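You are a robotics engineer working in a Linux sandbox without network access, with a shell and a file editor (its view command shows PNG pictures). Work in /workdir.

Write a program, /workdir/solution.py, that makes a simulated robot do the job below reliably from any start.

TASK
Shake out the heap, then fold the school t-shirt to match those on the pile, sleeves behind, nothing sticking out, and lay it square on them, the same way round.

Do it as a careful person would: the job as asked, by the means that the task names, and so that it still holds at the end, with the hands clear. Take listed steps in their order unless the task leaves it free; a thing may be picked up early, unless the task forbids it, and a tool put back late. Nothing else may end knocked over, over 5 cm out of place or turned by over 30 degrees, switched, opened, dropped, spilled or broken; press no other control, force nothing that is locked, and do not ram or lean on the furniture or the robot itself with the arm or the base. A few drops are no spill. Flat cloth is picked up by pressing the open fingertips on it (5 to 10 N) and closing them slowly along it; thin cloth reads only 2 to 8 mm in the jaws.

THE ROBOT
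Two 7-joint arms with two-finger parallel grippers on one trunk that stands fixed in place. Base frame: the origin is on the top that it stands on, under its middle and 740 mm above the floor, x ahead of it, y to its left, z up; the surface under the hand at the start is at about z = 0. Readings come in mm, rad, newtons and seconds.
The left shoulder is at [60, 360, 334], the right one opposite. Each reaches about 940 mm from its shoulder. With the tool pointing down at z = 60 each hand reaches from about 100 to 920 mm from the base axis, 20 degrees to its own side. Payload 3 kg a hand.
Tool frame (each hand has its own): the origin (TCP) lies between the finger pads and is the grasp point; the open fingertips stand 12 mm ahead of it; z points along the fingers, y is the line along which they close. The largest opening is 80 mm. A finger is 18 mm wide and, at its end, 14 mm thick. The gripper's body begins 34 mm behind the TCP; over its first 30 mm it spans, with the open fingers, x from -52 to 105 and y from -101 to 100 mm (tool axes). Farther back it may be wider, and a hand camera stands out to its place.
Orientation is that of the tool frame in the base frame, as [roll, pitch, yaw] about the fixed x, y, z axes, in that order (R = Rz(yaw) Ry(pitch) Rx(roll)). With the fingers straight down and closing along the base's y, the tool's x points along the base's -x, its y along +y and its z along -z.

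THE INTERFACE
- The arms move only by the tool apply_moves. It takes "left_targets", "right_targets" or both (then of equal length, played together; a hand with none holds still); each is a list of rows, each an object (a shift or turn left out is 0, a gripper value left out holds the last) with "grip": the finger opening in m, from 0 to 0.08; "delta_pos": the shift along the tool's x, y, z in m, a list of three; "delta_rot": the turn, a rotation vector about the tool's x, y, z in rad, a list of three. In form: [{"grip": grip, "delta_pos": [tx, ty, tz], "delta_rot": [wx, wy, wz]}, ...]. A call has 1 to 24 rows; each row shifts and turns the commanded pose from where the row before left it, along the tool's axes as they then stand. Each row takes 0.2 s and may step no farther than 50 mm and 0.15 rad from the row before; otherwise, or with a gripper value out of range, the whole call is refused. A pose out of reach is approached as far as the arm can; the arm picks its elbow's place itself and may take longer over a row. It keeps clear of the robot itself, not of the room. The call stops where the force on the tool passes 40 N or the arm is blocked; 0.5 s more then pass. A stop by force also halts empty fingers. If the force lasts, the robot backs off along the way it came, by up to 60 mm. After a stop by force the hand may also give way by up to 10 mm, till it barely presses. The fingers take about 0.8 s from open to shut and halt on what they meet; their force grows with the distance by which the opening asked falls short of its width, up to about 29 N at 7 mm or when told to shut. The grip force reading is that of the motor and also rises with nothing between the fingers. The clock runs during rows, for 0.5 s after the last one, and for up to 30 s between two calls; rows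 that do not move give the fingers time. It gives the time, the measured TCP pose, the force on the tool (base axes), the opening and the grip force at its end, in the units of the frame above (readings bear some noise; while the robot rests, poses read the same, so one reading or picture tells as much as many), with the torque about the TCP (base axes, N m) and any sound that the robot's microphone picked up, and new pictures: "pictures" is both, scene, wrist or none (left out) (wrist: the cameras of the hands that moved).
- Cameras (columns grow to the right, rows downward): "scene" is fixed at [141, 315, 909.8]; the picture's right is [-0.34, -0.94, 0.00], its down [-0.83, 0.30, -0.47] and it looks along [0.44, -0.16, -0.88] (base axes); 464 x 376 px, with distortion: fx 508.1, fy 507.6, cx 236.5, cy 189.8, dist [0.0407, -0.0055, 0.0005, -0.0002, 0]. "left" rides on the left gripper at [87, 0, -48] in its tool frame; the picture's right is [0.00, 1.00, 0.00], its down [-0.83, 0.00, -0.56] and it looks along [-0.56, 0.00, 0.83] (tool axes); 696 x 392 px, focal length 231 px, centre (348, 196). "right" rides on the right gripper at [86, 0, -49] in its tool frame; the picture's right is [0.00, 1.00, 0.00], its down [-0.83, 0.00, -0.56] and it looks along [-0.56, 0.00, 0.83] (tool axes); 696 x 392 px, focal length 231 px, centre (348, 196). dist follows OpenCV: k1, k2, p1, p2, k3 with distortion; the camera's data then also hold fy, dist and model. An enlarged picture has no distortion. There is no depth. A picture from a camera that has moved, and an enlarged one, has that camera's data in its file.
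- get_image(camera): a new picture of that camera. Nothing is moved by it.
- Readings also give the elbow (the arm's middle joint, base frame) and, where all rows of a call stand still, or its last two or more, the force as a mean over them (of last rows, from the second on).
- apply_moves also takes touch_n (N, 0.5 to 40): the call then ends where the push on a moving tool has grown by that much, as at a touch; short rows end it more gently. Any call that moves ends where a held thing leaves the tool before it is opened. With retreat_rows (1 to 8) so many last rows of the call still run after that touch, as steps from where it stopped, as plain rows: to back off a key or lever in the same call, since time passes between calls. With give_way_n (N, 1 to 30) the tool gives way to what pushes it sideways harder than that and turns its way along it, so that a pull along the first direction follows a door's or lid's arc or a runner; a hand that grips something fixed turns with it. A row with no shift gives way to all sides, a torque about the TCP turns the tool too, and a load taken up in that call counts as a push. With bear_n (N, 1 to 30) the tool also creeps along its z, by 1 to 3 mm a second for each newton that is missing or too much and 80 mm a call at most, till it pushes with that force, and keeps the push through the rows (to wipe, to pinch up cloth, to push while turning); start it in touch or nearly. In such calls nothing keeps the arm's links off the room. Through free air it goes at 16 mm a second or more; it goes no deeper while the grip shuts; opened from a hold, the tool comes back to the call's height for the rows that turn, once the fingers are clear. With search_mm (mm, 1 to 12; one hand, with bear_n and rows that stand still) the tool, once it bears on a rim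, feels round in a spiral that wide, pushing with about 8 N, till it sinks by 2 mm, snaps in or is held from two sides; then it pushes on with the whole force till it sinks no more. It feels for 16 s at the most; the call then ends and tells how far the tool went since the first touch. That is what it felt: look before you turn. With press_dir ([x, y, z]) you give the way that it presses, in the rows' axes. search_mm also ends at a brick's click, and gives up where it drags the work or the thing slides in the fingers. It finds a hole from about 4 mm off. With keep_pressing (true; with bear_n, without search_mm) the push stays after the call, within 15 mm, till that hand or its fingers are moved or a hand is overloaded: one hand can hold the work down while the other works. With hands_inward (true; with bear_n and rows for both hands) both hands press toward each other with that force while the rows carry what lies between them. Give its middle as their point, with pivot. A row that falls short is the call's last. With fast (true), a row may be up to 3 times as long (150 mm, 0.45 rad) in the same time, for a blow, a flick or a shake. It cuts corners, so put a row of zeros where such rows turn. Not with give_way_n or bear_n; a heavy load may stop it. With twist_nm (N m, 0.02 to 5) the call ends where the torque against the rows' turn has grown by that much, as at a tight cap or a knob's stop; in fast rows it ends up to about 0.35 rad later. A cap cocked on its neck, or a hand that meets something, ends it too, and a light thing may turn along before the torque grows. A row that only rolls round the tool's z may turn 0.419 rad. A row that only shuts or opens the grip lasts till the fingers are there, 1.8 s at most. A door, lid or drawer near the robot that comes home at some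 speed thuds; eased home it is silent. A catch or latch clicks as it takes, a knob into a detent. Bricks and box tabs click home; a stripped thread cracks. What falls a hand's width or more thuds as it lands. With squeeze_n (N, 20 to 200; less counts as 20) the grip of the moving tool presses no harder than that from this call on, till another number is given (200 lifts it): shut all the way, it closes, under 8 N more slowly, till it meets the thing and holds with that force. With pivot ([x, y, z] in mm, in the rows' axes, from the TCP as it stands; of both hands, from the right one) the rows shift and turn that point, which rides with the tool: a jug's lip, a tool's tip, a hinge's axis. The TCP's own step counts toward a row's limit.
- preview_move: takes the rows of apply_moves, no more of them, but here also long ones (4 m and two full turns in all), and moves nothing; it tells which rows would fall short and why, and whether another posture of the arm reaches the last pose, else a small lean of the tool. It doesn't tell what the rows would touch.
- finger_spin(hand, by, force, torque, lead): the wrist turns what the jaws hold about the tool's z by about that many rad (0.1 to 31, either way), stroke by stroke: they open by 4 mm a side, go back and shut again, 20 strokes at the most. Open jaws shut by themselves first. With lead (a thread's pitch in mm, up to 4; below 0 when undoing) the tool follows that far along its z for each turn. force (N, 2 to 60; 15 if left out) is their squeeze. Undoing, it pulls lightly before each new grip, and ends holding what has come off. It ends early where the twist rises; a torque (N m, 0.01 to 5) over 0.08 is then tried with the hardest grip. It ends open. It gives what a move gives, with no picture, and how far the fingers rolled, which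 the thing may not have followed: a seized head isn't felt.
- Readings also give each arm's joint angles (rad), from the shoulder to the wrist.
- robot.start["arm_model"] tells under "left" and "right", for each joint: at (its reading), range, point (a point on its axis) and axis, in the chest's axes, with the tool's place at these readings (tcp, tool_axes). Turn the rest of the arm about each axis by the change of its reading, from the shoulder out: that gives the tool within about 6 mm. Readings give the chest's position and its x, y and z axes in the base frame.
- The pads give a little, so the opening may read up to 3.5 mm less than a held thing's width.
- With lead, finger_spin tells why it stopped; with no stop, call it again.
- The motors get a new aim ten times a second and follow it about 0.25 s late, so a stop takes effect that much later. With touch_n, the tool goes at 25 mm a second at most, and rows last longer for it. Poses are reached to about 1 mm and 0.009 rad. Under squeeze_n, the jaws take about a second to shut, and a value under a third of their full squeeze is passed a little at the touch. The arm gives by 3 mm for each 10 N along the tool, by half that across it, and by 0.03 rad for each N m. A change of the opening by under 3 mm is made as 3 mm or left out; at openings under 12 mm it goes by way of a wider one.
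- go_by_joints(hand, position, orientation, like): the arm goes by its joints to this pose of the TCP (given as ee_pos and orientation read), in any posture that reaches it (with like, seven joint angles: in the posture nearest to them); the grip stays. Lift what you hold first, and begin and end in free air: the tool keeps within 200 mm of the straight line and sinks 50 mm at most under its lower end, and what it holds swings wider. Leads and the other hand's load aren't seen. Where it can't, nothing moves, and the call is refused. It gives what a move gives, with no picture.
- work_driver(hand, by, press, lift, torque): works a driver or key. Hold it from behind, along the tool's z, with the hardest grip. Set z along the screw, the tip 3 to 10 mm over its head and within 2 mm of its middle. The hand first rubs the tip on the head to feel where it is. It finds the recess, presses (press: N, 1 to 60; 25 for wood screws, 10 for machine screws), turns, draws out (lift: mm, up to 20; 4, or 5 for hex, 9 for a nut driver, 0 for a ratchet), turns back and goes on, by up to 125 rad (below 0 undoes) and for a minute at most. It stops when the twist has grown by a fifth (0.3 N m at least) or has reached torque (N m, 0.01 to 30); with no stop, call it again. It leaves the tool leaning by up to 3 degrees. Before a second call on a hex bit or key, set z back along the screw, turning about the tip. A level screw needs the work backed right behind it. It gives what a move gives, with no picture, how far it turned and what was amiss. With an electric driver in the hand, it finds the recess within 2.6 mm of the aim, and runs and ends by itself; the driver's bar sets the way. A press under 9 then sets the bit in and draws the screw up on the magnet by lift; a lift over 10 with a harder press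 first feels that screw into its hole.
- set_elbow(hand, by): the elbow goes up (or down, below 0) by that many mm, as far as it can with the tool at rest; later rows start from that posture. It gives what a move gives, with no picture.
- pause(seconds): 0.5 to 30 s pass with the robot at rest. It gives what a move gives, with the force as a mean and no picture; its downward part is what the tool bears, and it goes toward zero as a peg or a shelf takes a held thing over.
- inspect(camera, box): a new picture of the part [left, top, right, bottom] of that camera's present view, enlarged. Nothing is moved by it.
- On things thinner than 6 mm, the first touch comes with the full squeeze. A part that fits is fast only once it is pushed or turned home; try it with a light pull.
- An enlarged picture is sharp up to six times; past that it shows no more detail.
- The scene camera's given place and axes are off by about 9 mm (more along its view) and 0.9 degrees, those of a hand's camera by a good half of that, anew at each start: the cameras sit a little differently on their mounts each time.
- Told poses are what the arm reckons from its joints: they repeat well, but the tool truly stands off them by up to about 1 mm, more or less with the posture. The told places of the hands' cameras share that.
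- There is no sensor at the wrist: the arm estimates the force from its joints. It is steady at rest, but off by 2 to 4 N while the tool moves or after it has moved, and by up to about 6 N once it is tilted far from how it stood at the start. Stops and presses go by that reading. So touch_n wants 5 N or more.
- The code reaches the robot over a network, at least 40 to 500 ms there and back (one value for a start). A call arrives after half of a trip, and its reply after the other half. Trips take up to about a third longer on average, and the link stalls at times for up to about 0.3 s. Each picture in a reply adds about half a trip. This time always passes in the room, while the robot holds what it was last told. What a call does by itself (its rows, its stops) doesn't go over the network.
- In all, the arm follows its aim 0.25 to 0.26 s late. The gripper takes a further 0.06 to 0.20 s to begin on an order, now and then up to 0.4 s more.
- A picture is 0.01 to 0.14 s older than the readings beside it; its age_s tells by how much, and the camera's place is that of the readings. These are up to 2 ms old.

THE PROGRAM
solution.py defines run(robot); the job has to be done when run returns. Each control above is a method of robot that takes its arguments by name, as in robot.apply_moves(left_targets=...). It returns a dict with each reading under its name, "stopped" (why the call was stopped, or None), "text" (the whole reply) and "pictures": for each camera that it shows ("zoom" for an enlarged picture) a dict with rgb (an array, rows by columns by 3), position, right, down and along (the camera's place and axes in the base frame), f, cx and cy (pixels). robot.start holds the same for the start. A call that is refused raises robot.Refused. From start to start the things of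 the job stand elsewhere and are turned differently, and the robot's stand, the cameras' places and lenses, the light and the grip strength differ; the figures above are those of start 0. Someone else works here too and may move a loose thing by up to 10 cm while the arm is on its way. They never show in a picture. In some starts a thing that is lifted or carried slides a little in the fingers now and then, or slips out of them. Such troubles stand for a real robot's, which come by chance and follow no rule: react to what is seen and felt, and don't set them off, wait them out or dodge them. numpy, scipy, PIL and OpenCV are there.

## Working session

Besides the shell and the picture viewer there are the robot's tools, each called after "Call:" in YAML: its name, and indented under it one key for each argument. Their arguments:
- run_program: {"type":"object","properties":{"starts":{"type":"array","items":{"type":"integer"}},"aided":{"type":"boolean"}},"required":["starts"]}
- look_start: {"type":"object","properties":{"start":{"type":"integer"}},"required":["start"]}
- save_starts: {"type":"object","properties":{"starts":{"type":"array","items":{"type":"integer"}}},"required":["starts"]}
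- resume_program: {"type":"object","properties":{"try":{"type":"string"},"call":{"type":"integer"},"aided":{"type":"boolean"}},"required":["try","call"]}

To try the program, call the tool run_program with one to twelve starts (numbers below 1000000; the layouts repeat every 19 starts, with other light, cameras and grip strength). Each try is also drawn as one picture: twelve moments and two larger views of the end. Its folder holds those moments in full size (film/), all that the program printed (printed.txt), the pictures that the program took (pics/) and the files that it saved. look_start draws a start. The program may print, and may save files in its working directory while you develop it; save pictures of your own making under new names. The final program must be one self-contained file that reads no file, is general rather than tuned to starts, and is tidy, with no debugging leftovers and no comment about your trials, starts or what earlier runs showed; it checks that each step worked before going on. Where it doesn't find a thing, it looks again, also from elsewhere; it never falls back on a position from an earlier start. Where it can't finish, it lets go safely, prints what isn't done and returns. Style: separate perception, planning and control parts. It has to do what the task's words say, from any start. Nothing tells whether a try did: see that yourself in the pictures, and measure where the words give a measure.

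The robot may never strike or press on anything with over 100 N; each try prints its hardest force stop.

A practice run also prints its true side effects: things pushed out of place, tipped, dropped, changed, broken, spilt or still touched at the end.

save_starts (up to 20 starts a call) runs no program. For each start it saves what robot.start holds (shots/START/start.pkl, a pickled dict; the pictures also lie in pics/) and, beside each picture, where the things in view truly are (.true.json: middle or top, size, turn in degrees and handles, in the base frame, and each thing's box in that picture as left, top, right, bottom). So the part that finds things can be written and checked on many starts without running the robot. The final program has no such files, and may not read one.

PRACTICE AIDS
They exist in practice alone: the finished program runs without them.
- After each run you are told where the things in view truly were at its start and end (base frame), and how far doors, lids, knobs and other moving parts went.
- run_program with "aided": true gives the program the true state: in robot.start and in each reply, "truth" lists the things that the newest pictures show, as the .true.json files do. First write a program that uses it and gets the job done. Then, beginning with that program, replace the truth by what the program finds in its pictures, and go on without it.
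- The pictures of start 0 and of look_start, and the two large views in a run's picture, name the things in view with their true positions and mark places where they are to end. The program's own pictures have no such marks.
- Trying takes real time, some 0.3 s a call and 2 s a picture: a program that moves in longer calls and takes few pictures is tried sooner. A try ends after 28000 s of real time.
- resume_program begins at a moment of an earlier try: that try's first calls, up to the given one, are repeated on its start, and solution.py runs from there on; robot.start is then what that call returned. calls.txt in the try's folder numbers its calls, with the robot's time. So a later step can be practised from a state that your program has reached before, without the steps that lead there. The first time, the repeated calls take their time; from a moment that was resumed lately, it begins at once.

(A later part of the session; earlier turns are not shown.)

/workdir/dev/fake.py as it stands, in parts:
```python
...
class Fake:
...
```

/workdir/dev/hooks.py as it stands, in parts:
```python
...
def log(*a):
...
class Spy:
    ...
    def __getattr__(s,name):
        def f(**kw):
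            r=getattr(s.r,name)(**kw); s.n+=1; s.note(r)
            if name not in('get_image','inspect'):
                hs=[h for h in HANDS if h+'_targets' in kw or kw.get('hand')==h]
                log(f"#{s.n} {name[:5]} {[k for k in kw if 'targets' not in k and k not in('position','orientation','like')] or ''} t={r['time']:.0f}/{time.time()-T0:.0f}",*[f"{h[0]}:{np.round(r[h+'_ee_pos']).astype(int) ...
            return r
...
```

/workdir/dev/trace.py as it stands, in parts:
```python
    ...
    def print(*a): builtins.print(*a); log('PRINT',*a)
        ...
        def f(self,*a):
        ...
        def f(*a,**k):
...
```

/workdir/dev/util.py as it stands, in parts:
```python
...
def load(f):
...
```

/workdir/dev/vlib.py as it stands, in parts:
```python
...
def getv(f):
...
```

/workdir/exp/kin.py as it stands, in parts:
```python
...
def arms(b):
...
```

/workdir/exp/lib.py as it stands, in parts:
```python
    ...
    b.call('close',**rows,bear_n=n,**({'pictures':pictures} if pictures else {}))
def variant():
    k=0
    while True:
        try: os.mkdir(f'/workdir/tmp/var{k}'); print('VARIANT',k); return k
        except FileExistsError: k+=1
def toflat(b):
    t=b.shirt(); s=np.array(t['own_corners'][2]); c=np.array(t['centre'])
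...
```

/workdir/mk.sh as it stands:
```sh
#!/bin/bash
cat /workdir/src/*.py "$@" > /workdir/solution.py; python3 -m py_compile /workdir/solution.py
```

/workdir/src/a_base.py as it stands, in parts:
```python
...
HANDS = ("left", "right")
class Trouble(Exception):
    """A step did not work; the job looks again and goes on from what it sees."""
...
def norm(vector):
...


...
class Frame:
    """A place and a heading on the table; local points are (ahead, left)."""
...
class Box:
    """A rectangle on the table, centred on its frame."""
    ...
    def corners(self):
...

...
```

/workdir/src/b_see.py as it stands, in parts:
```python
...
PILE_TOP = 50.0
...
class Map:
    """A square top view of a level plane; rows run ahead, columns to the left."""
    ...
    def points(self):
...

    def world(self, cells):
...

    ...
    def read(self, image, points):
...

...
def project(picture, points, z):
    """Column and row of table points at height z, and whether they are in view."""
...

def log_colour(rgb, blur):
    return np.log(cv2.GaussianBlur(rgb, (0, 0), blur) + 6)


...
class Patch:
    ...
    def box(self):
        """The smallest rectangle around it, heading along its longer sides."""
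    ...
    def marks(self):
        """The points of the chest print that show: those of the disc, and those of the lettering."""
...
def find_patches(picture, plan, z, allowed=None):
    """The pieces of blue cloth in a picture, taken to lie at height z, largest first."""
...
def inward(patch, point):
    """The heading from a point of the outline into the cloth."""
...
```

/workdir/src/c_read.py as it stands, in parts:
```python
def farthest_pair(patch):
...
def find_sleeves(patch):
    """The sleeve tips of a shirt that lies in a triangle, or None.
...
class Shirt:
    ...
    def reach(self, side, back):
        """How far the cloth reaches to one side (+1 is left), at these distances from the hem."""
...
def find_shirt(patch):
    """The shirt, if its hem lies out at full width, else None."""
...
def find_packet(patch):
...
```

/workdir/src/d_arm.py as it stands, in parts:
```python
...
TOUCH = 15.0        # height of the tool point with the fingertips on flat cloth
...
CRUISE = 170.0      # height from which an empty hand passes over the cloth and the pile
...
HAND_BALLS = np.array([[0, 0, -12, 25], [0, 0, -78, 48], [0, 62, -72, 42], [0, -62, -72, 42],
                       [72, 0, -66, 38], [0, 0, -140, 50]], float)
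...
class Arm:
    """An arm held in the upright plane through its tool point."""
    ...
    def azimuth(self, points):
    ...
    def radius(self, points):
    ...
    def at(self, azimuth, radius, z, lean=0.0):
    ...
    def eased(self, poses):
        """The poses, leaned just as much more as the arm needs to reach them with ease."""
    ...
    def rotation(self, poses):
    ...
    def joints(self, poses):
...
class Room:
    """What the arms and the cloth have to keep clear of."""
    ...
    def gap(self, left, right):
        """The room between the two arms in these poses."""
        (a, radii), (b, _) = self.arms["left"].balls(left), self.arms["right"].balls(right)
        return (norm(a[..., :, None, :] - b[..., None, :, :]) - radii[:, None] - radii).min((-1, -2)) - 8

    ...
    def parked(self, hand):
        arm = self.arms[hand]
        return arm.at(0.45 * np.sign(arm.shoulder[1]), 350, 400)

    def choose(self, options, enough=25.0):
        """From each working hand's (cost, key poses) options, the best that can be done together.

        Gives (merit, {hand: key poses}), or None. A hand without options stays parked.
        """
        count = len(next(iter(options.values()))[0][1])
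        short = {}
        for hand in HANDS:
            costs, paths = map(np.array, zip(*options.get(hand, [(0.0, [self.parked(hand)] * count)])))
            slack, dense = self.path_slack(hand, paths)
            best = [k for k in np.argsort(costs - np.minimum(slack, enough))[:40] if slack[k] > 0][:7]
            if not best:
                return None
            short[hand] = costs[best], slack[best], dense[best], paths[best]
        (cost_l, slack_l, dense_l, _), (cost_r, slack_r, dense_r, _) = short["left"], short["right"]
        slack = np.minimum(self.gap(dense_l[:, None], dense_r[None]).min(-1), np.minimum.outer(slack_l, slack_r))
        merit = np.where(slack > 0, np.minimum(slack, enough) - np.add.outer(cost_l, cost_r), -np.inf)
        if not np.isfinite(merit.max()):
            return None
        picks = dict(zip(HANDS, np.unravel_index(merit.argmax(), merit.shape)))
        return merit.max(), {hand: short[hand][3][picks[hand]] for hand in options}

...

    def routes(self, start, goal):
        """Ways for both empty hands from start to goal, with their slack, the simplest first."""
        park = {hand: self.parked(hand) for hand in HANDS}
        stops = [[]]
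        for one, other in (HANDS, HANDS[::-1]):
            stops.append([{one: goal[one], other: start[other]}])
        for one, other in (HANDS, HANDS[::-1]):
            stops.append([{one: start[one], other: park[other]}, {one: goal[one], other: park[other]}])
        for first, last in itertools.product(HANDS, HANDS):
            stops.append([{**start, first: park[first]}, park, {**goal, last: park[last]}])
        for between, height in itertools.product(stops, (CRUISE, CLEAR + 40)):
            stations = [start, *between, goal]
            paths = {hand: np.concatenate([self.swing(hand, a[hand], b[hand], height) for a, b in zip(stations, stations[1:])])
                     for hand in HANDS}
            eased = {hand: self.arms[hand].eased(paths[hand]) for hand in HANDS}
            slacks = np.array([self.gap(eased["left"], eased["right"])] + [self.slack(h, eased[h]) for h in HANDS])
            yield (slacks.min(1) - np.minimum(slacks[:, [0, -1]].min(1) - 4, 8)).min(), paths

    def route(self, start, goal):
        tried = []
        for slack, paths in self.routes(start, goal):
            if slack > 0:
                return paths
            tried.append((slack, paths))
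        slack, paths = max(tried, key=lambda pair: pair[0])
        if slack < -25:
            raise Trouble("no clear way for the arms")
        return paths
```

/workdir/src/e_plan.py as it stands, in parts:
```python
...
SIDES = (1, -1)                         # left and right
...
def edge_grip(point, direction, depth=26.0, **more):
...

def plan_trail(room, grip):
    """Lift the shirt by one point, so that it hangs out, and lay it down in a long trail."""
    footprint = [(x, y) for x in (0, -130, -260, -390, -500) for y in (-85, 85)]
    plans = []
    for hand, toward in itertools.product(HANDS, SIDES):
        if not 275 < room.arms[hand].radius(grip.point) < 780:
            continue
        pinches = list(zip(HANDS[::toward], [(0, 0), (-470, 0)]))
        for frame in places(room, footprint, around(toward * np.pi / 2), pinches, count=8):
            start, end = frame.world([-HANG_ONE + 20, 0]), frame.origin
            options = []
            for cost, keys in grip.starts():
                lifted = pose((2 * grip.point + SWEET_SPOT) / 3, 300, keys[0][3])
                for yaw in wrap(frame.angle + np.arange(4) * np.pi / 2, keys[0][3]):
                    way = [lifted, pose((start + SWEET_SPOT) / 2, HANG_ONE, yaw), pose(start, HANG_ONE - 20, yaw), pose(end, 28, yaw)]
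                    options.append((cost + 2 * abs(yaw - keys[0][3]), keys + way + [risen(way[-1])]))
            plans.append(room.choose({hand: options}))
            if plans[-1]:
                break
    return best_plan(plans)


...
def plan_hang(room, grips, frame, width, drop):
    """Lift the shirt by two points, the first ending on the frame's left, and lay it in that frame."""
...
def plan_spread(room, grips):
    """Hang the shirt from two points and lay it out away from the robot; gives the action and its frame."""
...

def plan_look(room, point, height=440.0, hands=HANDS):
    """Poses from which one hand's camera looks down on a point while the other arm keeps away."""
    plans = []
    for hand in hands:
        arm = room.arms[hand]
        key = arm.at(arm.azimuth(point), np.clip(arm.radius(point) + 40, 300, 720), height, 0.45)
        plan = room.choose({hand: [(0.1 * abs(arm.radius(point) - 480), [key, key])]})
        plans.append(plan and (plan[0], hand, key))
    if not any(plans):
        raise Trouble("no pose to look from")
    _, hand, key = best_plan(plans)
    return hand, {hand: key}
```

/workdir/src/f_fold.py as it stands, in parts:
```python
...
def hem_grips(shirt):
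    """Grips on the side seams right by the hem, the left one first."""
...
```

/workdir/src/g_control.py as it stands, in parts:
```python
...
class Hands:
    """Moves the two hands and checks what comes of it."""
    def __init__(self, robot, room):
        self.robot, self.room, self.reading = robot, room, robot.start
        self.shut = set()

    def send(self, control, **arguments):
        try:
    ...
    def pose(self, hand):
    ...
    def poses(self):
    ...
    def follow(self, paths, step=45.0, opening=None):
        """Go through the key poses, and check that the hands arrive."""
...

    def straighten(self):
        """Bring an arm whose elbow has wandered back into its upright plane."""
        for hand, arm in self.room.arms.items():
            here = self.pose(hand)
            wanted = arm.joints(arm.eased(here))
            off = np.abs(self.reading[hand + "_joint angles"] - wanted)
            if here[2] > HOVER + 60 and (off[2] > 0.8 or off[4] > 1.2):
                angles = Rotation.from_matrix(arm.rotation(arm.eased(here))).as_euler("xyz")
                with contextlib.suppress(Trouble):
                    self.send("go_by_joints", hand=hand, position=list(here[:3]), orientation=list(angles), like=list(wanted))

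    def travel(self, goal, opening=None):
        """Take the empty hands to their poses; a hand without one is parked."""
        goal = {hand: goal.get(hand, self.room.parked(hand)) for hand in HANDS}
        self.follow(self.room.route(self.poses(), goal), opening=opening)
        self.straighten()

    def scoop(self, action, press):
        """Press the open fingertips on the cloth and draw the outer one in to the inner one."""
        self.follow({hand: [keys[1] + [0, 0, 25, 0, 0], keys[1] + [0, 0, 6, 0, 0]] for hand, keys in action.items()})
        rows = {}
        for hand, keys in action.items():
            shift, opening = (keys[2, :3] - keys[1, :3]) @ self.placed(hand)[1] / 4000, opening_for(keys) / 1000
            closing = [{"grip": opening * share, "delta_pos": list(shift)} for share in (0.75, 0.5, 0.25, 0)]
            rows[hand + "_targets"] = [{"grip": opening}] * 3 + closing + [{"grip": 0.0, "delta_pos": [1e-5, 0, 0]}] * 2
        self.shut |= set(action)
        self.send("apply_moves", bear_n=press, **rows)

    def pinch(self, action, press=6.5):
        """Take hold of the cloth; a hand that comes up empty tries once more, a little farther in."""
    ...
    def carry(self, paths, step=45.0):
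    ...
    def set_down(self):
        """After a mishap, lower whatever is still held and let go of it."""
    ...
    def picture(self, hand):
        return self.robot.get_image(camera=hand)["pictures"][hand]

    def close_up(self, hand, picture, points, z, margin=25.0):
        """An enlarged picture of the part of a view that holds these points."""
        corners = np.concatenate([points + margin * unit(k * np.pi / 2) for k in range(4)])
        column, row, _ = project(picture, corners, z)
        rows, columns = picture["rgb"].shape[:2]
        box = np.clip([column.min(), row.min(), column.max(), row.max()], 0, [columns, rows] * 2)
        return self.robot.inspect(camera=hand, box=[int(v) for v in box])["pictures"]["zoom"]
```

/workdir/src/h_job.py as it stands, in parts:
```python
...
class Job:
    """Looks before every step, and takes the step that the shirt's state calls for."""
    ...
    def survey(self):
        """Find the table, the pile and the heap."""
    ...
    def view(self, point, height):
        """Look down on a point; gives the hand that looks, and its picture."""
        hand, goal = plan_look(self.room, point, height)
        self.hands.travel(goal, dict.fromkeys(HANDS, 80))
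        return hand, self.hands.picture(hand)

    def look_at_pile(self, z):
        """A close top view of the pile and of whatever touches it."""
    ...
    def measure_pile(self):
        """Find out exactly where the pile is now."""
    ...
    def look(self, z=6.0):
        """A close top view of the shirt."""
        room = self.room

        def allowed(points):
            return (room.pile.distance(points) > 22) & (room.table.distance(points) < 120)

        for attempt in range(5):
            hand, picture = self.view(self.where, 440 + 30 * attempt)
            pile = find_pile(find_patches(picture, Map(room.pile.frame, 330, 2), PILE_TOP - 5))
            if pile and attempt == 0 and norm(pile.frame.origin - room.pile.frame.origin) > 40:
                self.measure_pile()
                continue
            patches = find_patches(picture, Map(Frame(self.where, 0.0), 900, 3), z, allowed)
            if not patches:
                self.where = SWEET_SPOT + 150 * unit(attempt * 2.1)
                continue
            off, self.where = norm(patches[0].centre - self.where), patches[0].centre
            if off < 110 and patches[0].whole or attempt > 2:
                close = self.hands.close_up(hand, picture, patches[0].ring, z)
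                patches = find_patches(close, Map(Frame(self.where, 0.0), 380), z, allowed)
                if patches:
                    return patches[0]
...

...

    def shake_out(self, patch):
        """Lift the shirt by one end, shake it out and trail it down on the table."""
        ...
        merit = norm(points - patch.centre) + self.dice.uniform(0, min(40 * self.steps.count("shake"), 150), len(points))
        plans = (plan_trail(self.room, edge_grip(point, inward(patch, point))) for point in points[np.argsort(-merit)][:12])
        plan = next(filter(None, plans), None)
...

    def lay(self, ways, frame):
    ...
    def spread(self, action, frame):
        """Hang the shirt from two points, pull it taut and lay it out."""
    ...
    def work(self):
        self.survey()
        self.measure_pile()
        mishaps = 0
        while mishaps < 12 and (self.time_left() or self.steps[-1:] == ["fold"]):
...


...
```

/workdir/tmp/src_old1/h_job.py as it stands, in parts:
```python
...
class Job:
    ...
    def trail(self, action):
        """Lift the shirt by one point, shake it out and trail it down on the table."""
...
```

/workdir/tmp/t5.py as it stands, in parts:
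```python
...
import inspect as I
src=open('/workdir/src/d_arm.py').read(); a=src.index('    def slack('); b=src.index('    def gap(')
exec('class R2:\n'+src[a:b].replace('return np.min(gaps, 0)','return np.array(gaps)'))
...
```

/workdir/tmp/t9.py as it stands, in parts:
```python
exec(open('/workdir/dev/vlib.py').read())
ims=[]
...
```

```bash
cd /workdir && sed -n 134,146p runs/037_start5/calls.txt | cut -c1-250; grep -c "go_by" runs/037_start*/log.txt; for k in 12 13 7; do grep -B1 "PRINT" runs/037_start$k/log.txt | grep -v "^--" | sed -E 's/ F\[[^]]*\]//g' | cut -c1-300; done; grep -B6 "PRINT Looking again: stopped" runs/037_start2/log.txt | grep -v "^   " | cut -c1-220
```

```text
134 350.4 s get_image
135 351.0 s inspect
136 357.9 s apply_moves
137 360.3 s apply_moves
138 362.1 s apply_moves
139 364.8 s apply_moves
140 368.7 s apply_moves
141 372.1 s apply_moves
142 373.9 s apply_moves
143 378.2 s apply_moves
144 379.7 s apply_moves
145 381.4 s apply_moves
146 385.8 s apply_moves
runs/037_start0/log.txt:3
runs/037_start10/log.txt:4
runs/037_start12/log.txt:5
runs/037_start13/log.txt:7
runs/037_start2/log.txt:2
runs/037_start3/log.txt:5
runs/037_start4/log.txt:1
runs/037_start5/log.txt:3
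runs/037_start6/log.txt:6
runs/037_start7/log.txt:9
runs/037_start8/log.txt:8
runs/037_start9/log.txt:11
#18 apply  t=31/205 r:[400 282 552] w2.4 q3,5=0.2,-0.1  right hand out of reach, approached as far as the arm can: row 4 (row 4: the arm would meet the other arm; short by 12.0 mm and 0.035 rad)
PRINT Looking again: a hand fell short of its way
#29 apply  t=56/415 r:[399 282 551] w3.6 q3,5=0.1,-0.0  right hand out of reach, approached as far as the arm can: row 4 (row 4: the arm would meet the other arm; short by 12.0 mm and 0.035 rad)
PRINT Looking again: a hand fell short of its way
#114 apply ['bear_n'] t=240/1563 l:[470 205  15] w0.0 q3,5=-0.1,0.3 
PRINT Looking again: no cloth between the fingers
#179 apply  t=399/2205 l:[347 108 235] w79.6 q3,5=0.3,0.1 r:[555  24 130] w79.6 q3,5=0.3,-0.3  left hand out of reach, approached as far as the arm can: row 6 (row 6: the arm would meet the other arm; short by 32.0 mm and 0.017 rad)
PRINT Looking again: a hand fell short of its way
#205 apply ['bear_n'] t=452/2429 l:[551 230  15] w0.0 q3,5=0.0,-0.0 
PRINT Looking again: no cloth between the fingers
#252 apply  t=553/2907 r:[399 267 552] w3.2 q3,5=0.2,-0.1  right hand out of reach, approached as far as the arm can: row 4 (row 4: the arm would meet the other arm; short by 28.0 mm and 0.07 rad)
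PRINT Looking again: a hand fell short of its way
   find_strip 0.0s (array([562.6,  82.6]), np.float64(0.2), 202, 387, array([115.4, 101.8,  97.5,  99.4,  99.8, 101.6, 104.1, 103.5, 101.4,  67.8]), array([ 86. ,  98.8, 103.8, 104.1, 103.3, 100.7,  97. , 100.1, 109.1,  62.9]))
PRINT Looking again: the sides did not fold straight
#414 apply  t=923/4730 l:[375 512 400] w49.6 q3,5=-0.5,-0.3 r:[ 373 -512  401] w50.0 q3,5=-0.3,-0.2 
PRINT Not done: the shirt is not folded and on the pile
#55 apply  t=123/648 l:[205 285 466] w4.0 q3,5=0.1,0.1 r:[457 303 468] w3.4 q3,5=1.6,-1.3  right hand out of reach, approached as far as the arm can: row 4 (row 4: the arm would meet the other arm; short by 21.0 mm and 0.052 rad)
PRINT Looking again: a hand fell short of its way
#58 apply  t=127/690 l:[204 286 331] w80.0 q3,5=0.2,0.1 r:[457 303 299] w80.0 q3,5=1.6,-1.4  right hand out of reach, approached as far as the arm can: row 2 (row 2: the arm would meet the other arm; short by 27.0 mm and 0.0 rad)
PRINT Looking again: a hand fell short of its way
#271 apply  t=625/2715 l:[536 102 129] w79.8 q3,5=-0.2,0.1 r:[313  18 198] w80.0 q3,5=0.5,0.1  right hand out of reach, approached as far as the arm can: row 5 (row 5: the arm would meet the other arm; short by 19.0 mm and 0.087 rad)
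PRINT Looking again: a hand fell short of its way
#407 apply  t=922/4084 l:[374 512 400] w50.4 q3,5=-0.7,-0.5 r:[ 373 -512  398] w49.6 q3,5=-0.3,-0.2 
PRINT Not done: the shirt is not folded and on the pile
#57 apply  t=119/740 l:[ 287 -125  183] w79.8 q3,5=-0.0,0.0 r:[ 524 -163  186] w79.5 q3,5=1.5,-1.1  left hand out of reach, approached as far as the arm can: row 2 (row 2: the arm would meet the other arm; short by 7.0 mm and 0.017 rad)
PRINT Looking again: a hand fell short of its way
#119 apply  t=255/1536 l:[ 281 -127  178] w80.0 q3,5=-0.6,0.2 r:[ 530 -170  190] w80.0 q3,5=0.0,-0.0  left hand out of reach, approached as far as the arm can: row 2 (row 2: the arm would meet the other arm; short by 20.0 mm and 0.052 rad)
PRINT Looking again: a hand fell short of its way
#180 apply  t=389/2135 l:[ 282 -127  176] w80.0 q3,5=-0.2,0.1 r:[ 522 -164  186] w79.5 q3,5=1.6,-1.2  left hand out of reach, approached as far as the arm can: row 2 (row 2: the arm would meet the other arm; short by 17.0 mm and 0.052 rad)
PRINT Looking again: a hand fell short of its way
#244 apply ['bear_n'] t=532/2757 l:[ 262 -132   15] w0.0 q3,5=0.2,-0.3 
PRINT Looking again: no cloth between the fingers
#248 apply  t=538/2789 l:[320 -79 190] w80.0 q3,5=0.3,-0.0 r:[ 543 -108  196] w79.8 q3,5=0.4,-0.1  left hand out of reach, approached as far as the arm can: row 3 (row 3: the arm would meet the other arm; short by 7.0 mm and 0.017 rad)
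PRINT Looking again: a hand fell short of its way
#250 apply  t=540/2794 l:[320 -78 190] w80.0 q3,5=0.3,-0.0 r:[ 535 -121  209] w79.8 q3,5=0.4,-0.1  left hand out of reach, approached as far as the arm can: row 1 (row 1: the arm would meet the other arm; short by 42.0 mm and 0.105 rad)
PRINT Looking again: a hand fell short of its way
#252 apply  t=544/2799 l:[347 -46 202] w80.0 q3,5=1.6,-1.0 r:[ 518 -148  235] w79.8 q3,5=0.4,-0.0  left hand out of reach, approached as far as the arm can: row 2 (row 2: the arm would meet the other arm; short by 44.0 mm and 0.105 rad)
PRINT Looking again: a hand fell short of its way
#343 apply ['bear_n'] t=746/3744 l:[568 246  16] w0.3 q3,5=-0.1,0.2 
PRINT Looking again: no cloth between the fingers
#428 apply  t=928/4893 l:[375 514 399] w49.9 q3,5=-0.4,-0.3 r:[ 374 -513  400] w49.9 q3,5=-0.7,-0.6 
PRINT Not done: the shirt is not folded and on the pile
#91 apply  t=193/1032 l:[427 383  22] F[ 0 -4  2] w39.7 q3,5=0.0,-0.3 r:[449 -59  21] F[-1  1  0] w40.0 q3,5=-0.0,0.1 
#92 apply ['bear_n'] t=195/1055 l:[431 363  18] F[ 1 -4  6] w2.1 q3,5=0.0,-0.3 r:[451 -40  15] F[-4  0  7] w2.9 q3,5=-0.0,0.1 
#93 apply  t=198/1078 l:[308 247 444] F[ 0 -1  0] w1.9 q3,5=0.3,0.2 r:[ 307 -154  443] F[0 3 0] w2.9 q3,5=-0.0,-0.0 
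#94 apply ['touch_n'] t=200/1095 l:[309 280 444] F[ 1 -3 -2] w1.9 q3,5=0.2,0.2 r:[ 308 -188  443] F[0 3 0] w2.9 q3,5=-0.1,-0.1 stopped in row 3 (left hand): the force on the tool changed by as much as was asked; the comm
#95 apply  t=202/1110 l:[152 266 421] F[-1 -2  2] w1.9 q3,5=0.4,0.1 r:[ 151 -175  420] F[ 0  0 -1] w2.9 q3,5=0.2,0.1 
#96 apply  t=204/1128 l:[335 264 258] F[-1 -3  1] w0.3 q3,5=0.4,0.4 r:[ 336 -175  258] F[-3  3  0] w2.9 q3,5=-0.1,-0.0 stopped in row 7 (left hand): the held thing left the tool; the commanded pose is now the measured on
PRINT Looking again: stopped in row 7 (left hand): the held thing left the tool; the commanded pose is now the measured one
--
#130 apply  t=281/1458 l:[304 180 130] F[ 1 -3  1] w39.7 q3,5=0.3,0.1 r:[ 295 -118  130] F[0 2 1] w40.0 q3,5=-0.5,-0.2 
#131 apply  t=282/1462 l:[304 179  22] F[ 0 -1  1] w39.7 q3,5=-0.1,-0.4 r:[ 296 -117   21] F[-2  1  1] w40.0 q3,5=-0.1,0.6 
#132 apply ['bear_n'] t=285/1478 l:[305 159  15] F[0 1 7] w2.6 q3,5=-0.1,-0.4 r:[ 308 -101   20] F[-1 -3  6] w0.0 q3,5=-0.1,0.6 
#133 apply  t=287/1487 r:[ 308 -100   20] F[-1  1  0] w39.8 q3,5=-0.1,0.5 
#134 apply  t=288/1496 r:[ 308 -101  127] F[-2  2 -2] w40.0 q3,5=-0.6,-0.2 
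#135 apply  t=290/1504 r:[ 303 -109   40] F[-1  2  8] w40.0 q3,5=-0.2,0.6 stopped in row 3 (right hand): the force on the tool passed its limit at 40 N (the readings are from after the stop); the commanded pose is now th
PRINT Looking again: stopped in row 3 (right hand): the force on the tool passed its limit at 40 N (the readings are from after the stop); the commanded pose is now the measured one
```

```bash
cd /workdir && python3 - <<'E'
p='/workdir/src/b_see.py'; s=open(p).read()
s=s.replace('''def log_colour(''','''def corrected(picture, mount):
    """The picture with its camera turned and shifted as it truly sits: a rotation vector and a shift, in its own axes."""
    axes = np.array([picture[name] for name in ("right", "down", "along")], float)
    right, down, along = Rotation.from_rotvec(mount[:3]).as_matrix().T @ axes
    return {**picture, "position": picture["position"] + mount[3:] @ axes, "right": right, "down": down, "along": along}


def fit_mount(sightings):
    """How a camera truly sits, from (picture, point) sightings of one mark on top of the pile."""
    pixels = [project(picture, point, PILE_TOP)[:2] for picture, point in sightings]

    def misfit(values):
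        errors = [np.subtract(project(corrected(picture, values[:6]), values[6:8], values[8])[:2], pixel)
                  for (picture, _), pixel in zip(sightings, pixels)]
        return np.r_[np.ravel(errors) / 0.6, values[:3] / 0.01, values[3:6] / 5, (values[8] - PILE_TOP) / 2]

    guess = np.r_[np.zeros(6), sightings[0][1], PILE_TOP]
    return optimize.least_squares(misfit, guess, x_scale=[0.01] * 3 + [5] * 6, loss="soft_l1", f_scale=2).x[:6]


def log_colour(''')
open(p,'w').write(s)

p='/workdir/src/e_plan.py'; s=open(p).read()
a=s.index("def plan_look(")
s=s[:a]+'''def plan_look(room, point, height, hands):
    """A pose from which one hand's camera looks down on a point; the first of the hands that is near enough."""
    for hand in sorted(hands, key=lambda hand: max(room.arms[hand].radius(point), 640)):
        arm = room.arms[hand]
        key = arm.at(arm.azimuth(point), np.clip(arm.radius(point) + 40, 300, 700), height, 0.45)
        if room.choose({hand: [(0.0, [key, key])]}):
            return hand, key
    raise Trouble("no pose to look from")


def plan_sightings(room, hand, point):
    """Poses from which a hand's camera sees a point from different sides and heights."""
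    arm = room.arms[hand]
    keys = [arm.at(arm.azimuth(point) + aside, arm.radius(point) + out, z, lean) + [0, 0, 0, turn, 0]
            for aside, out, z, turn, lean in ((0.0, 90, 250, 0.0, 0.5), (0.45, 110, 390, -1.5, 0.0), (0.0, 60, 440, 0.0, 0.45),
                                              (-0.45, 110, 400, 1.4, 0.0), (0.0, 170, 420, 2.4, -0.2))]
    return [key for key in keys if room.choose({hand: [(0.0, [key, key])]})]
'''
s=s.replace('''def plan_trail(room, grip):
    """Lift the shirt by one point, so that it hangs out, and lay it down in a long trail."""''','''def plan_trail(room, grip, toward):
    """Lift the shirt by one point, so that it hangs out, and trail it down toward the left (+1) or right."""''')
s=s.replace("for hand, toward in itertools.product(HANDS, SIDES):","for hand in HANDS:")
open(p,'w').write(s)

p='/workdir/src/d_arm.py'; s=open(p).read()
s=s.replace('''        return (norm(a[..., :, None, :] - b[..., None, :, :]) - radii[:, None] - radii).min((-1, -2)) - 8''','''        radii = radii + np.where(np.arange(len(radii)) > len(HAND_BALLS) + 1, 22, 4)
        return (norm(a[..., :, None, :] - b[..., None, :, :]) - radii[:, None] - radii).min((-1, -2))''')
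s=s.replace("arm.at(0.45 * np.sign(arm.shoulder[1]), 350, 400)","arm.at(0.7 * np.sign(arm.shoulder[1]), 380, 420)")
open(p,'w').write(s)

p='/workdir/src/g_control.py'; s=open(p).read()
a=s.index("    def straighten("); b=s.index("    def scoop(")
s=s[:a]+'''    def straighten(self):
        """Bring an empty arm whose elbow has wandered back into its upright plane."""
        for hand, arm in self.room.arms.items():
            off = np.abs(self.reading[hand + "_joint angles"] - arm.joints(self.pose(hand)))
            if off[2] > 0.9 or off[4] > 1.2:
                with contextlib.suppress(Trouble):
                    if self.pose(hand)[2] < CRUISE:
                        self.follow({hand: [np.r_[self.pose(hand)[:2], CRUISE + 10, self.pose(hand)[3:]]]})
                    here = arm.eased(self.pose(hand))
                    self.send("go_by_joints", hand=hand, position=list(here[:3]), like=list(arm.joints(here)),
                              orientation=list(Rotation.from_matrix(arm.rotation(here)).as_euler("xyz")))

    def travel(self, goal, opening=None):
        """Take the empty hands to their poses; a hand without one is parked."""
        goal = {hand: goal.get(hand, self.room.parked(hand)) for hand in HANDS}
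        for last_try in (False, True):
            self.straighten()
            try:
                return self.follow(self.room.route(self.poses(), goal, wary=last_try), opening=opening)
            except Trouble:
                if last_try:
                    raise

'''+s[b:]
s=s.replace('''        return self.robot.get_image(camera=hand)["pictures"][hand]''','''        return corrected(self.robot.get_image(camera=hand)["pictures"][hand], self.mounts[hand])''')
s=s.replace('''        return self.robot.inspect(camera=hand, box=[int(v) for v in box])["pictures"]["zoom"]''','''        return corrected(self.robot.inspect(camera=hand, box=[int(v) for v in box])["pictures"]["zoom"], self.mounts[hand])''')
s=s.replace('''        self.shut = set()
''','''        self.shut = set()
        self.mounts = dict.fromkeys(HANDS, np.zeros(6))
''')
open(p,'w').write(s)

p='/workdir/src/d_arm.py'; s=open(p).read()
s=s.replace('''yield (slacks.min(1) - np.minimum(slacks[:, [0, -1]].min(1) - 4, 8)).min(), paths''','''yield (slacks.min(1) - np.minimum(slacks[:, [0, -1]].min(1) - 4, [spare, 8, 8])).min(), paths''')
s=s.replace("def routes(self, start, goal):","def routes(self, start, goal, spare):")
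s=s.replace("def route(self, start, goal):","def route(self, start, goal, wary):").replace("self.routes(start, goal):","self.routes(start, goal, 80 if wary else 25):")
open(p,'w').write(s)

p='/workdir/src/h_job.py'; s=open(p).read()
s=s.replace('''        hand, goal = plan_look(self.room, point, height)
        self.hands.travel(goal, dict.fromkeys(HANDS, 80))
        return hand, self.hands.picture(hand)
''','''        hand, key = plan_look(self.room, point, height, self.eyes())
        self.hands.travel({hand: key}, dict.fromkeys(HANDS, 80))
        return hand, self.hands.picture(hand)

    def eyes(self):
        """The hands, first the one on the pile's side, whose camera does the measuring."""
        return sorted(HANDS, key=lambda hand: self.room.arms[hand].radius(self.room.pile.frame.origin))

    def calibrate(self):
        """Find out how the measuring camera sits, by looking at the print on the pile from several sides."""
        hand, point, sightings = self.eyes()[0], self.room.pile.frame.origin, []
        for key in plan_sightings(self.room, hand, point):
            with contextlib.suppress(Trouble):
                self.hands.travel({hand: key})
                picture = self.hands.picture(hand)
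                for patch in find_patches(picture, Map(Frame(point, 0.0), 200), PILE_TOP)[:1]:
                    disc = patch.marks()[0]
                    if len(disc) > 1200:
                        sightings.append((picture, disc.mean(0)))
        if len(sightings) > 2:
            self.hands.mounts[hand] = fit_mount(sightings)
''')
s=s.replace('''        self.survey()
        self.measure_pile()''','''        self.survey()
        self.calibrate()
        self.measure_pile()''')
s=s.replace("if pile and attempt == 0 and norm(pile.frame.origin - room.pile.frame.origin) > 40:","if pile and attempt == 0 and hand == self.eyes()[0] and norm(pile.frame.origin - room.pile.frame.origin) > 35:")
s=s.replace("def shake_out(self, patch):","def shake_out(self, patch, toward=-1):").replace("inward(patch, point))) for point in points[np","inward(patch, point)), toward) for point in points[np")
open(p,'w').write(s)

p='/workdir/dev/hooks.py'; s=open(p).read()
s=s.replace('''q3,5={r[h+'_joint angles'][2]:.1f},{r[h+'_joint angles'][4]:.1f}"''','''q{np.round(r[h+'_joint angles'],1) if abs(r[h+'_joint angles'][2])>0.9 or 'approach' in r['text'] else ''}"''')
s+='''def variant():
    k=0
    while True:
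        try: os.mkdir(f'/workdir/tmp/var{k}'); log('VARIANT',k); return k
        except FileExistsError: k+=1
'''
open(p,'w').write(s)
E
rm -rf tmp/var[0-9]*
cat > exp/e21.py <<'E'
def to_T(job,toward):
    job.survey(); job.calibrate(); log('MOUNT',job.hands.mounts['right']*[1000,1000,1000,1,1,1])
    pile=find_packet(job.look_at_pile(45)); job.room.pile=pile.box; job.size=pile.box.size+10
    for k in range(6):
        try:
            p=job.look(); s=find_shirt(p)
            if k and s and 270<s.length<345: return p,s
            sl,ends=find_sleeves(p),farthest_pair(p); pts=sl if sl is not None else ends if norm(ends[0]-ends[1])>435 else None
            plan=k and pts is not None and plan_spread(job.room,[edge_grip(q,inward(p,q)) for q in pts])
            if plan: job.steps.append('spread'); job.spread(*plan)
            else: job.shake_out(p,toward)
        except Trouble as e: log('TROUBLE',e); job.hands.set_down()
def hang_lay(job,grips,toward,name,pinch=None,drop=400):
    # grips: the robot's left first
    room=job.room; rim=room.table.corners()[:,0].max(); width=norm(grips[0].point-grips[1].point)
    for y in (30,0,60):
      for x in (0,15,30,50):
        frame=Frame(np.array([rim-55-drop+x,y]),np.pi) if toward else Frame(np.array([rim-85-x,y]),0.)
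        plan=plan_hang(room,grips[::-1] if toward else grips,frame,width,drop)
        if plan: break
      if plan: break
    log('HANG',name,frame,width,bool(plan))
    if not plan: return False
    action=plan[1]; H=job.hands; job.steps.append(name)
    if pinch: pinch(action)
    else: H.pinch(action)
    H.carry({hand: keys[3:7] for hand, keys in action.items()}); job.hands.robot.get_image(camera='scene')
    job.lay(action,frame); return True
def shoulders(s,lat):
    g=[]
    for side in SIDES:
        o=s.outline[np.abs(s.outline[:,1]-side*lat)<4]; q=o[o[:,0].argmin()]
        g.append(edge_grip(s.hem.world(q),s.hem.angle-side*0.3,depth=24,leeway=0.4))
    return sorted(g,key=lambda g:-g.point[1])
def main(spy):
    V=variant(); job=Job(spy); H=job.hands
    p,s=to_T(job,-1 if V%2 else 1)
    kind=V//2%6; lat=[120,120,120,120,95,140][kind]
    e=np.mean([next(b for b in np.arange(150,300,2.) if s.reach(side,b)>s.width/2+9) for side in SIDES])-(165-lat)*0.47
    log('FLAP',kind,e,s.length)
    inside,opening,press=[(26,40,6.5),(26,40,3),(42,30,5),(42,30,2.5),(20,28,4.5),(32,24,4.5)][kind]
    grips=sorted([edge_grip(s.hem.world([-e,side*lat]),s.hem.angle+np.pi-side*0.3,depth=inside,leeway=0.3,opening=opening,height=TOUCH+2) for side in SIDES],key=lambda g:-g.point[1])
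    def attempt(f):
        try: f()
        except Trouble as e: log('TROUBLE',e); H.set_down()
    attempt(lambda:hang_lay(job,grips,V%2,f'flap{kind}',lambda a:H.pinch(a,press)))
    for k in range(3):
        p=job.look(); s=find_shirt(p)
        if s is None: return
        if s.length<370 or k==1:
            g=sorted(hem_grips(s),key=lambda g:-g.point[1]); attempt(lambda:hang_lay(job,g,V%2==0 and 0,'hem',drop=425))
        else: attempt(lambda:hang_lay(job,shoulders(s,[110,135,150][V//2%3]),k==2 or V%2,f'sh{[110,135,150][V//2%3]}'))
    job.look()
E
./mk.sh dev/hooks.py dev/trace.py exp/e21.py; python3 tmp/t4.py 2>&1 | cut -c1-200
```

```text
0 place [621.7   0. ] 0.00 free 88 t7.8 folds [13, 13, 17] half [202.7  78. ]->[562.7  78. ] tow (8, ['right'], ([ 244.3, -521.2,   77. ,   -0.1,    0.3])) turn (([445. , 176.7]), (1.57)) 0.5s relay (
2 place [558.8  97.6] 0.15 free 40 t4.5 folds [15, 0, -4] half [152.7 115.1]->[508.6 168.9] tow (-3, ['right'], ([ 232.5, -364. ,   77. ,   -0.1,    0.7])) turn (([392.6, -83.8]), (-1.42)) 0.2s relay 
3 place [576.7  45. ] 0.00 free 40 t4.9 folds [12, 0, -1] half [157.7 123. ]->[517.7 123. ] tow (20, ['right'], ([ 240.1, -397.9,   77. ,    0.3,    0.6])) turn (([ 400. , -116.7]), (-1.57)) 0.1s rela
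4 place [591.7  60. ] 0.00 free 28 t4.7 folds [10, -5, -3] half [172.7 138. ]->[532.7 138. ] tow (15, ['left'], ([ 261.9, -380. ,   77. ,    3.5,    0. ])) turn (([ 370. , -116.7]), (-1.57)) 0.1s rela
5 place [588.8 -37.6] -0.15 free 75 t7.3 folds [15, 10, 21] half [206.   99.1]->[561.9  45.3] tow (2, ['left'], ([ 278.4, -444.7,   77. ,    3. ,   -0.3])) turn (([ 422.4, -173.8]), (-1.72)) 0.3s rela
6 place [576.7   0. ] 0.00 free 102 t7.1 folds [15, 11, 20] half [197.7  78. ]->[557.7  78. ] tow (14, ['right'], ([ 294.1, -482.8,   77. ,    0.2,    0.2])) turn (([ 415. , -146.7]), (-1.57)) 0.4s re
7 place [558.8 -22.6] -0.15 free 23 t5.3 folds [6, 3, 8] half [176.  114.1]->[531.9  60.3] tow (11, ['right'], ([ 252.6, -388.4,   77. ,    0.1,    0.5])) turn (([ 362.4, -128.8]), (-1.72)) 0.1s relay
8 place [576.7 -30. ] 0.00 free 71 t5.3 folds [15, 13, 8] half [157.7  48. ]->[517.7  48. ] tow (18, ['right'], ([ 273.5, -579. ,   77. ,    0.5,    0. ])) turn (([400. , 116.7]), (1.57)) 0.3s relay (
9 place [573.8 -37.6] -0.15 free 60 t7.6 folds [15, 10, 25] half [210.8  96.2]->[566.7  42.4] tow (7, ['left'], ([ 275.9, -428. ,   77. ,    3.1,   -0.2])) turn (([ 422.4, -173.8]), (-1.72)) 0.5s rela
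10 place [591.7  45. ] 0.00 free 62 t6.6 folds [10, 4, 13] half [212.7 123. ]->[572.7 123. ] tow (9, ['right'], ([ 254.3, -395.8,   77. ,   -0.1,    0.5])) turn (([ 400. , -131.7]), (-1.57)) 0.2s rela
12 place [558.8  82.6] 0.15 free 72 t4.8 folds [9, 5, 7] half [152.7 100.1]->[508.6 153.9] tow (8, ['right'], ([ 223.2, -551.8,   77. ,   -0.2,    0.3])) turn (([362.4, 128.8]), (1.72)) 0.2s relay (([
13 place [558.8  82.6] 0.15 free 70 t5.6 folds [15, 6, 7] half [152.7 100.1]->[508.6 153.9] tow (-2, ['right'], ([ 222.4, -407.6,   77. ,   -0.2,    0.7])) turn (([ 392.6, -113.8]), (-1.42)) 0.2s rela
```

```bash
cd /workdir && cat >> dev/vlib.py <<'E'
def roomof(p,k=16):
    st=pickle.load(open(f'/workdir/shots/{k}/start.pkl','rb')); room=Room({h:Arm(st,h) for h in HANDS}); r=p.d['room']
    room.table=Box(Frame(r[0],r[1]),r[2]); room.pile=Box(Frame(r[3],r[4]),r[5]); return room
E
cat > tmp/t11.py <<'E'
exec(open('/workdir/dev/vlib.py').read()); exec(open('/workdir/dev/fake.py').read())
for k in (2,3,4,6,7,9,10,13):
    p=getv(f'/workdir/runs/037_start{k}/v03.pkl'); room=roomof(p); s=find_shirt(p); lat=120
    e=np.mean([next(b for b in np.arange(150,300,2.) if s.reach(side,b)>s.width/2+9) for side in SIDES])-(165-lat)*0.47
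    grips=sorted([edge_grip(s.hem.world([-e,side*lat]),s.hem.angle+np.pi-side*0.3,depth=26,leeway=0.3,opening=40,height=TOUCH+2) for side in SIDES],key=lambda g:-g.point[1])
    out=[]
    for toward in (0,1):
        rim=room.table.corners()[:,0].max(); width=norm(grips[0].point-grips[1].point); drop=400
        for y in (30,0,60):
          for x in (0,15,30,50):
            frame=Frame(np.array([rim-55-drop+x,y]),np.pi) if toward else Frame(np.array([rim-85-x,y]),0.)
            plan=plan_hang(room,grips[::-1] if toward else grips,frame,width,drop)
            if plan: break
          if plan: break
        out.append(plan and frame.origin)
    K=plan_sightings(room,'right',room.pile.frame.origin); F=Fake(); H=Hands(F,room); H.straighten=lambda:None
    for key in K: H.travel({'right':key})
    print(k,round(e),round(s.length),[round(np.degrees(g.inward)) for g in grips],out,len(K),F.r['time'])
E
python3 tmp/t11.py
```

```text
2 216 306 [19, -15] [array([582.9,  30. ]), array([212.9,  30. ])] 5 12.1
3 209 301 [375, 340] [array([586.5,  30. ]), array([216.5,  30. ])] 5 12.9
4 215 331 [21, -14] [array([580.,  30.]), array([210.,  30.])] 5 12.700000000000001
6 213 313 [19, -16] [array([625.,  30.]), array([255.,  30.])] 5 12.700000000000001
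7 204 314 [23, -11] [array([584.6,  30. ]), array([229.6,  30. ])] 5 12.9Traceback (most recent call last):
  File "/workdir/tmp/t11.py", line 4, in <module>
    e=np.mean([next(b for b in np.arange(150,300,2.) if s.reach(side,b)>s.width/2+9) for side in SIDES])-(165-lat)*0.47
               ~~~~^^^^^^^^^^^^^^^^^^^^^^^^^^^^^^^^^^^^^^^^^^^^^^^^^^^^^^^^^^^^^^^^^
StopIteration
```

```bash
cd /workdir && sed -i 's/s.hem.angle+np.pi-side\*0.3/s.hem.angle+np.pi+side*0.3/; s/if k and s and 270<s.length<345: return p,s/if k and s and 270<s.length<345 and all(s.reach(q,s.length-40)>s.width\/2+30 for q in SIDES): return p,s/' exp/e21.py && ./mk.sh dev/hooks.py dev/trace.py exp/e21.py
```

```text
(no output)
```

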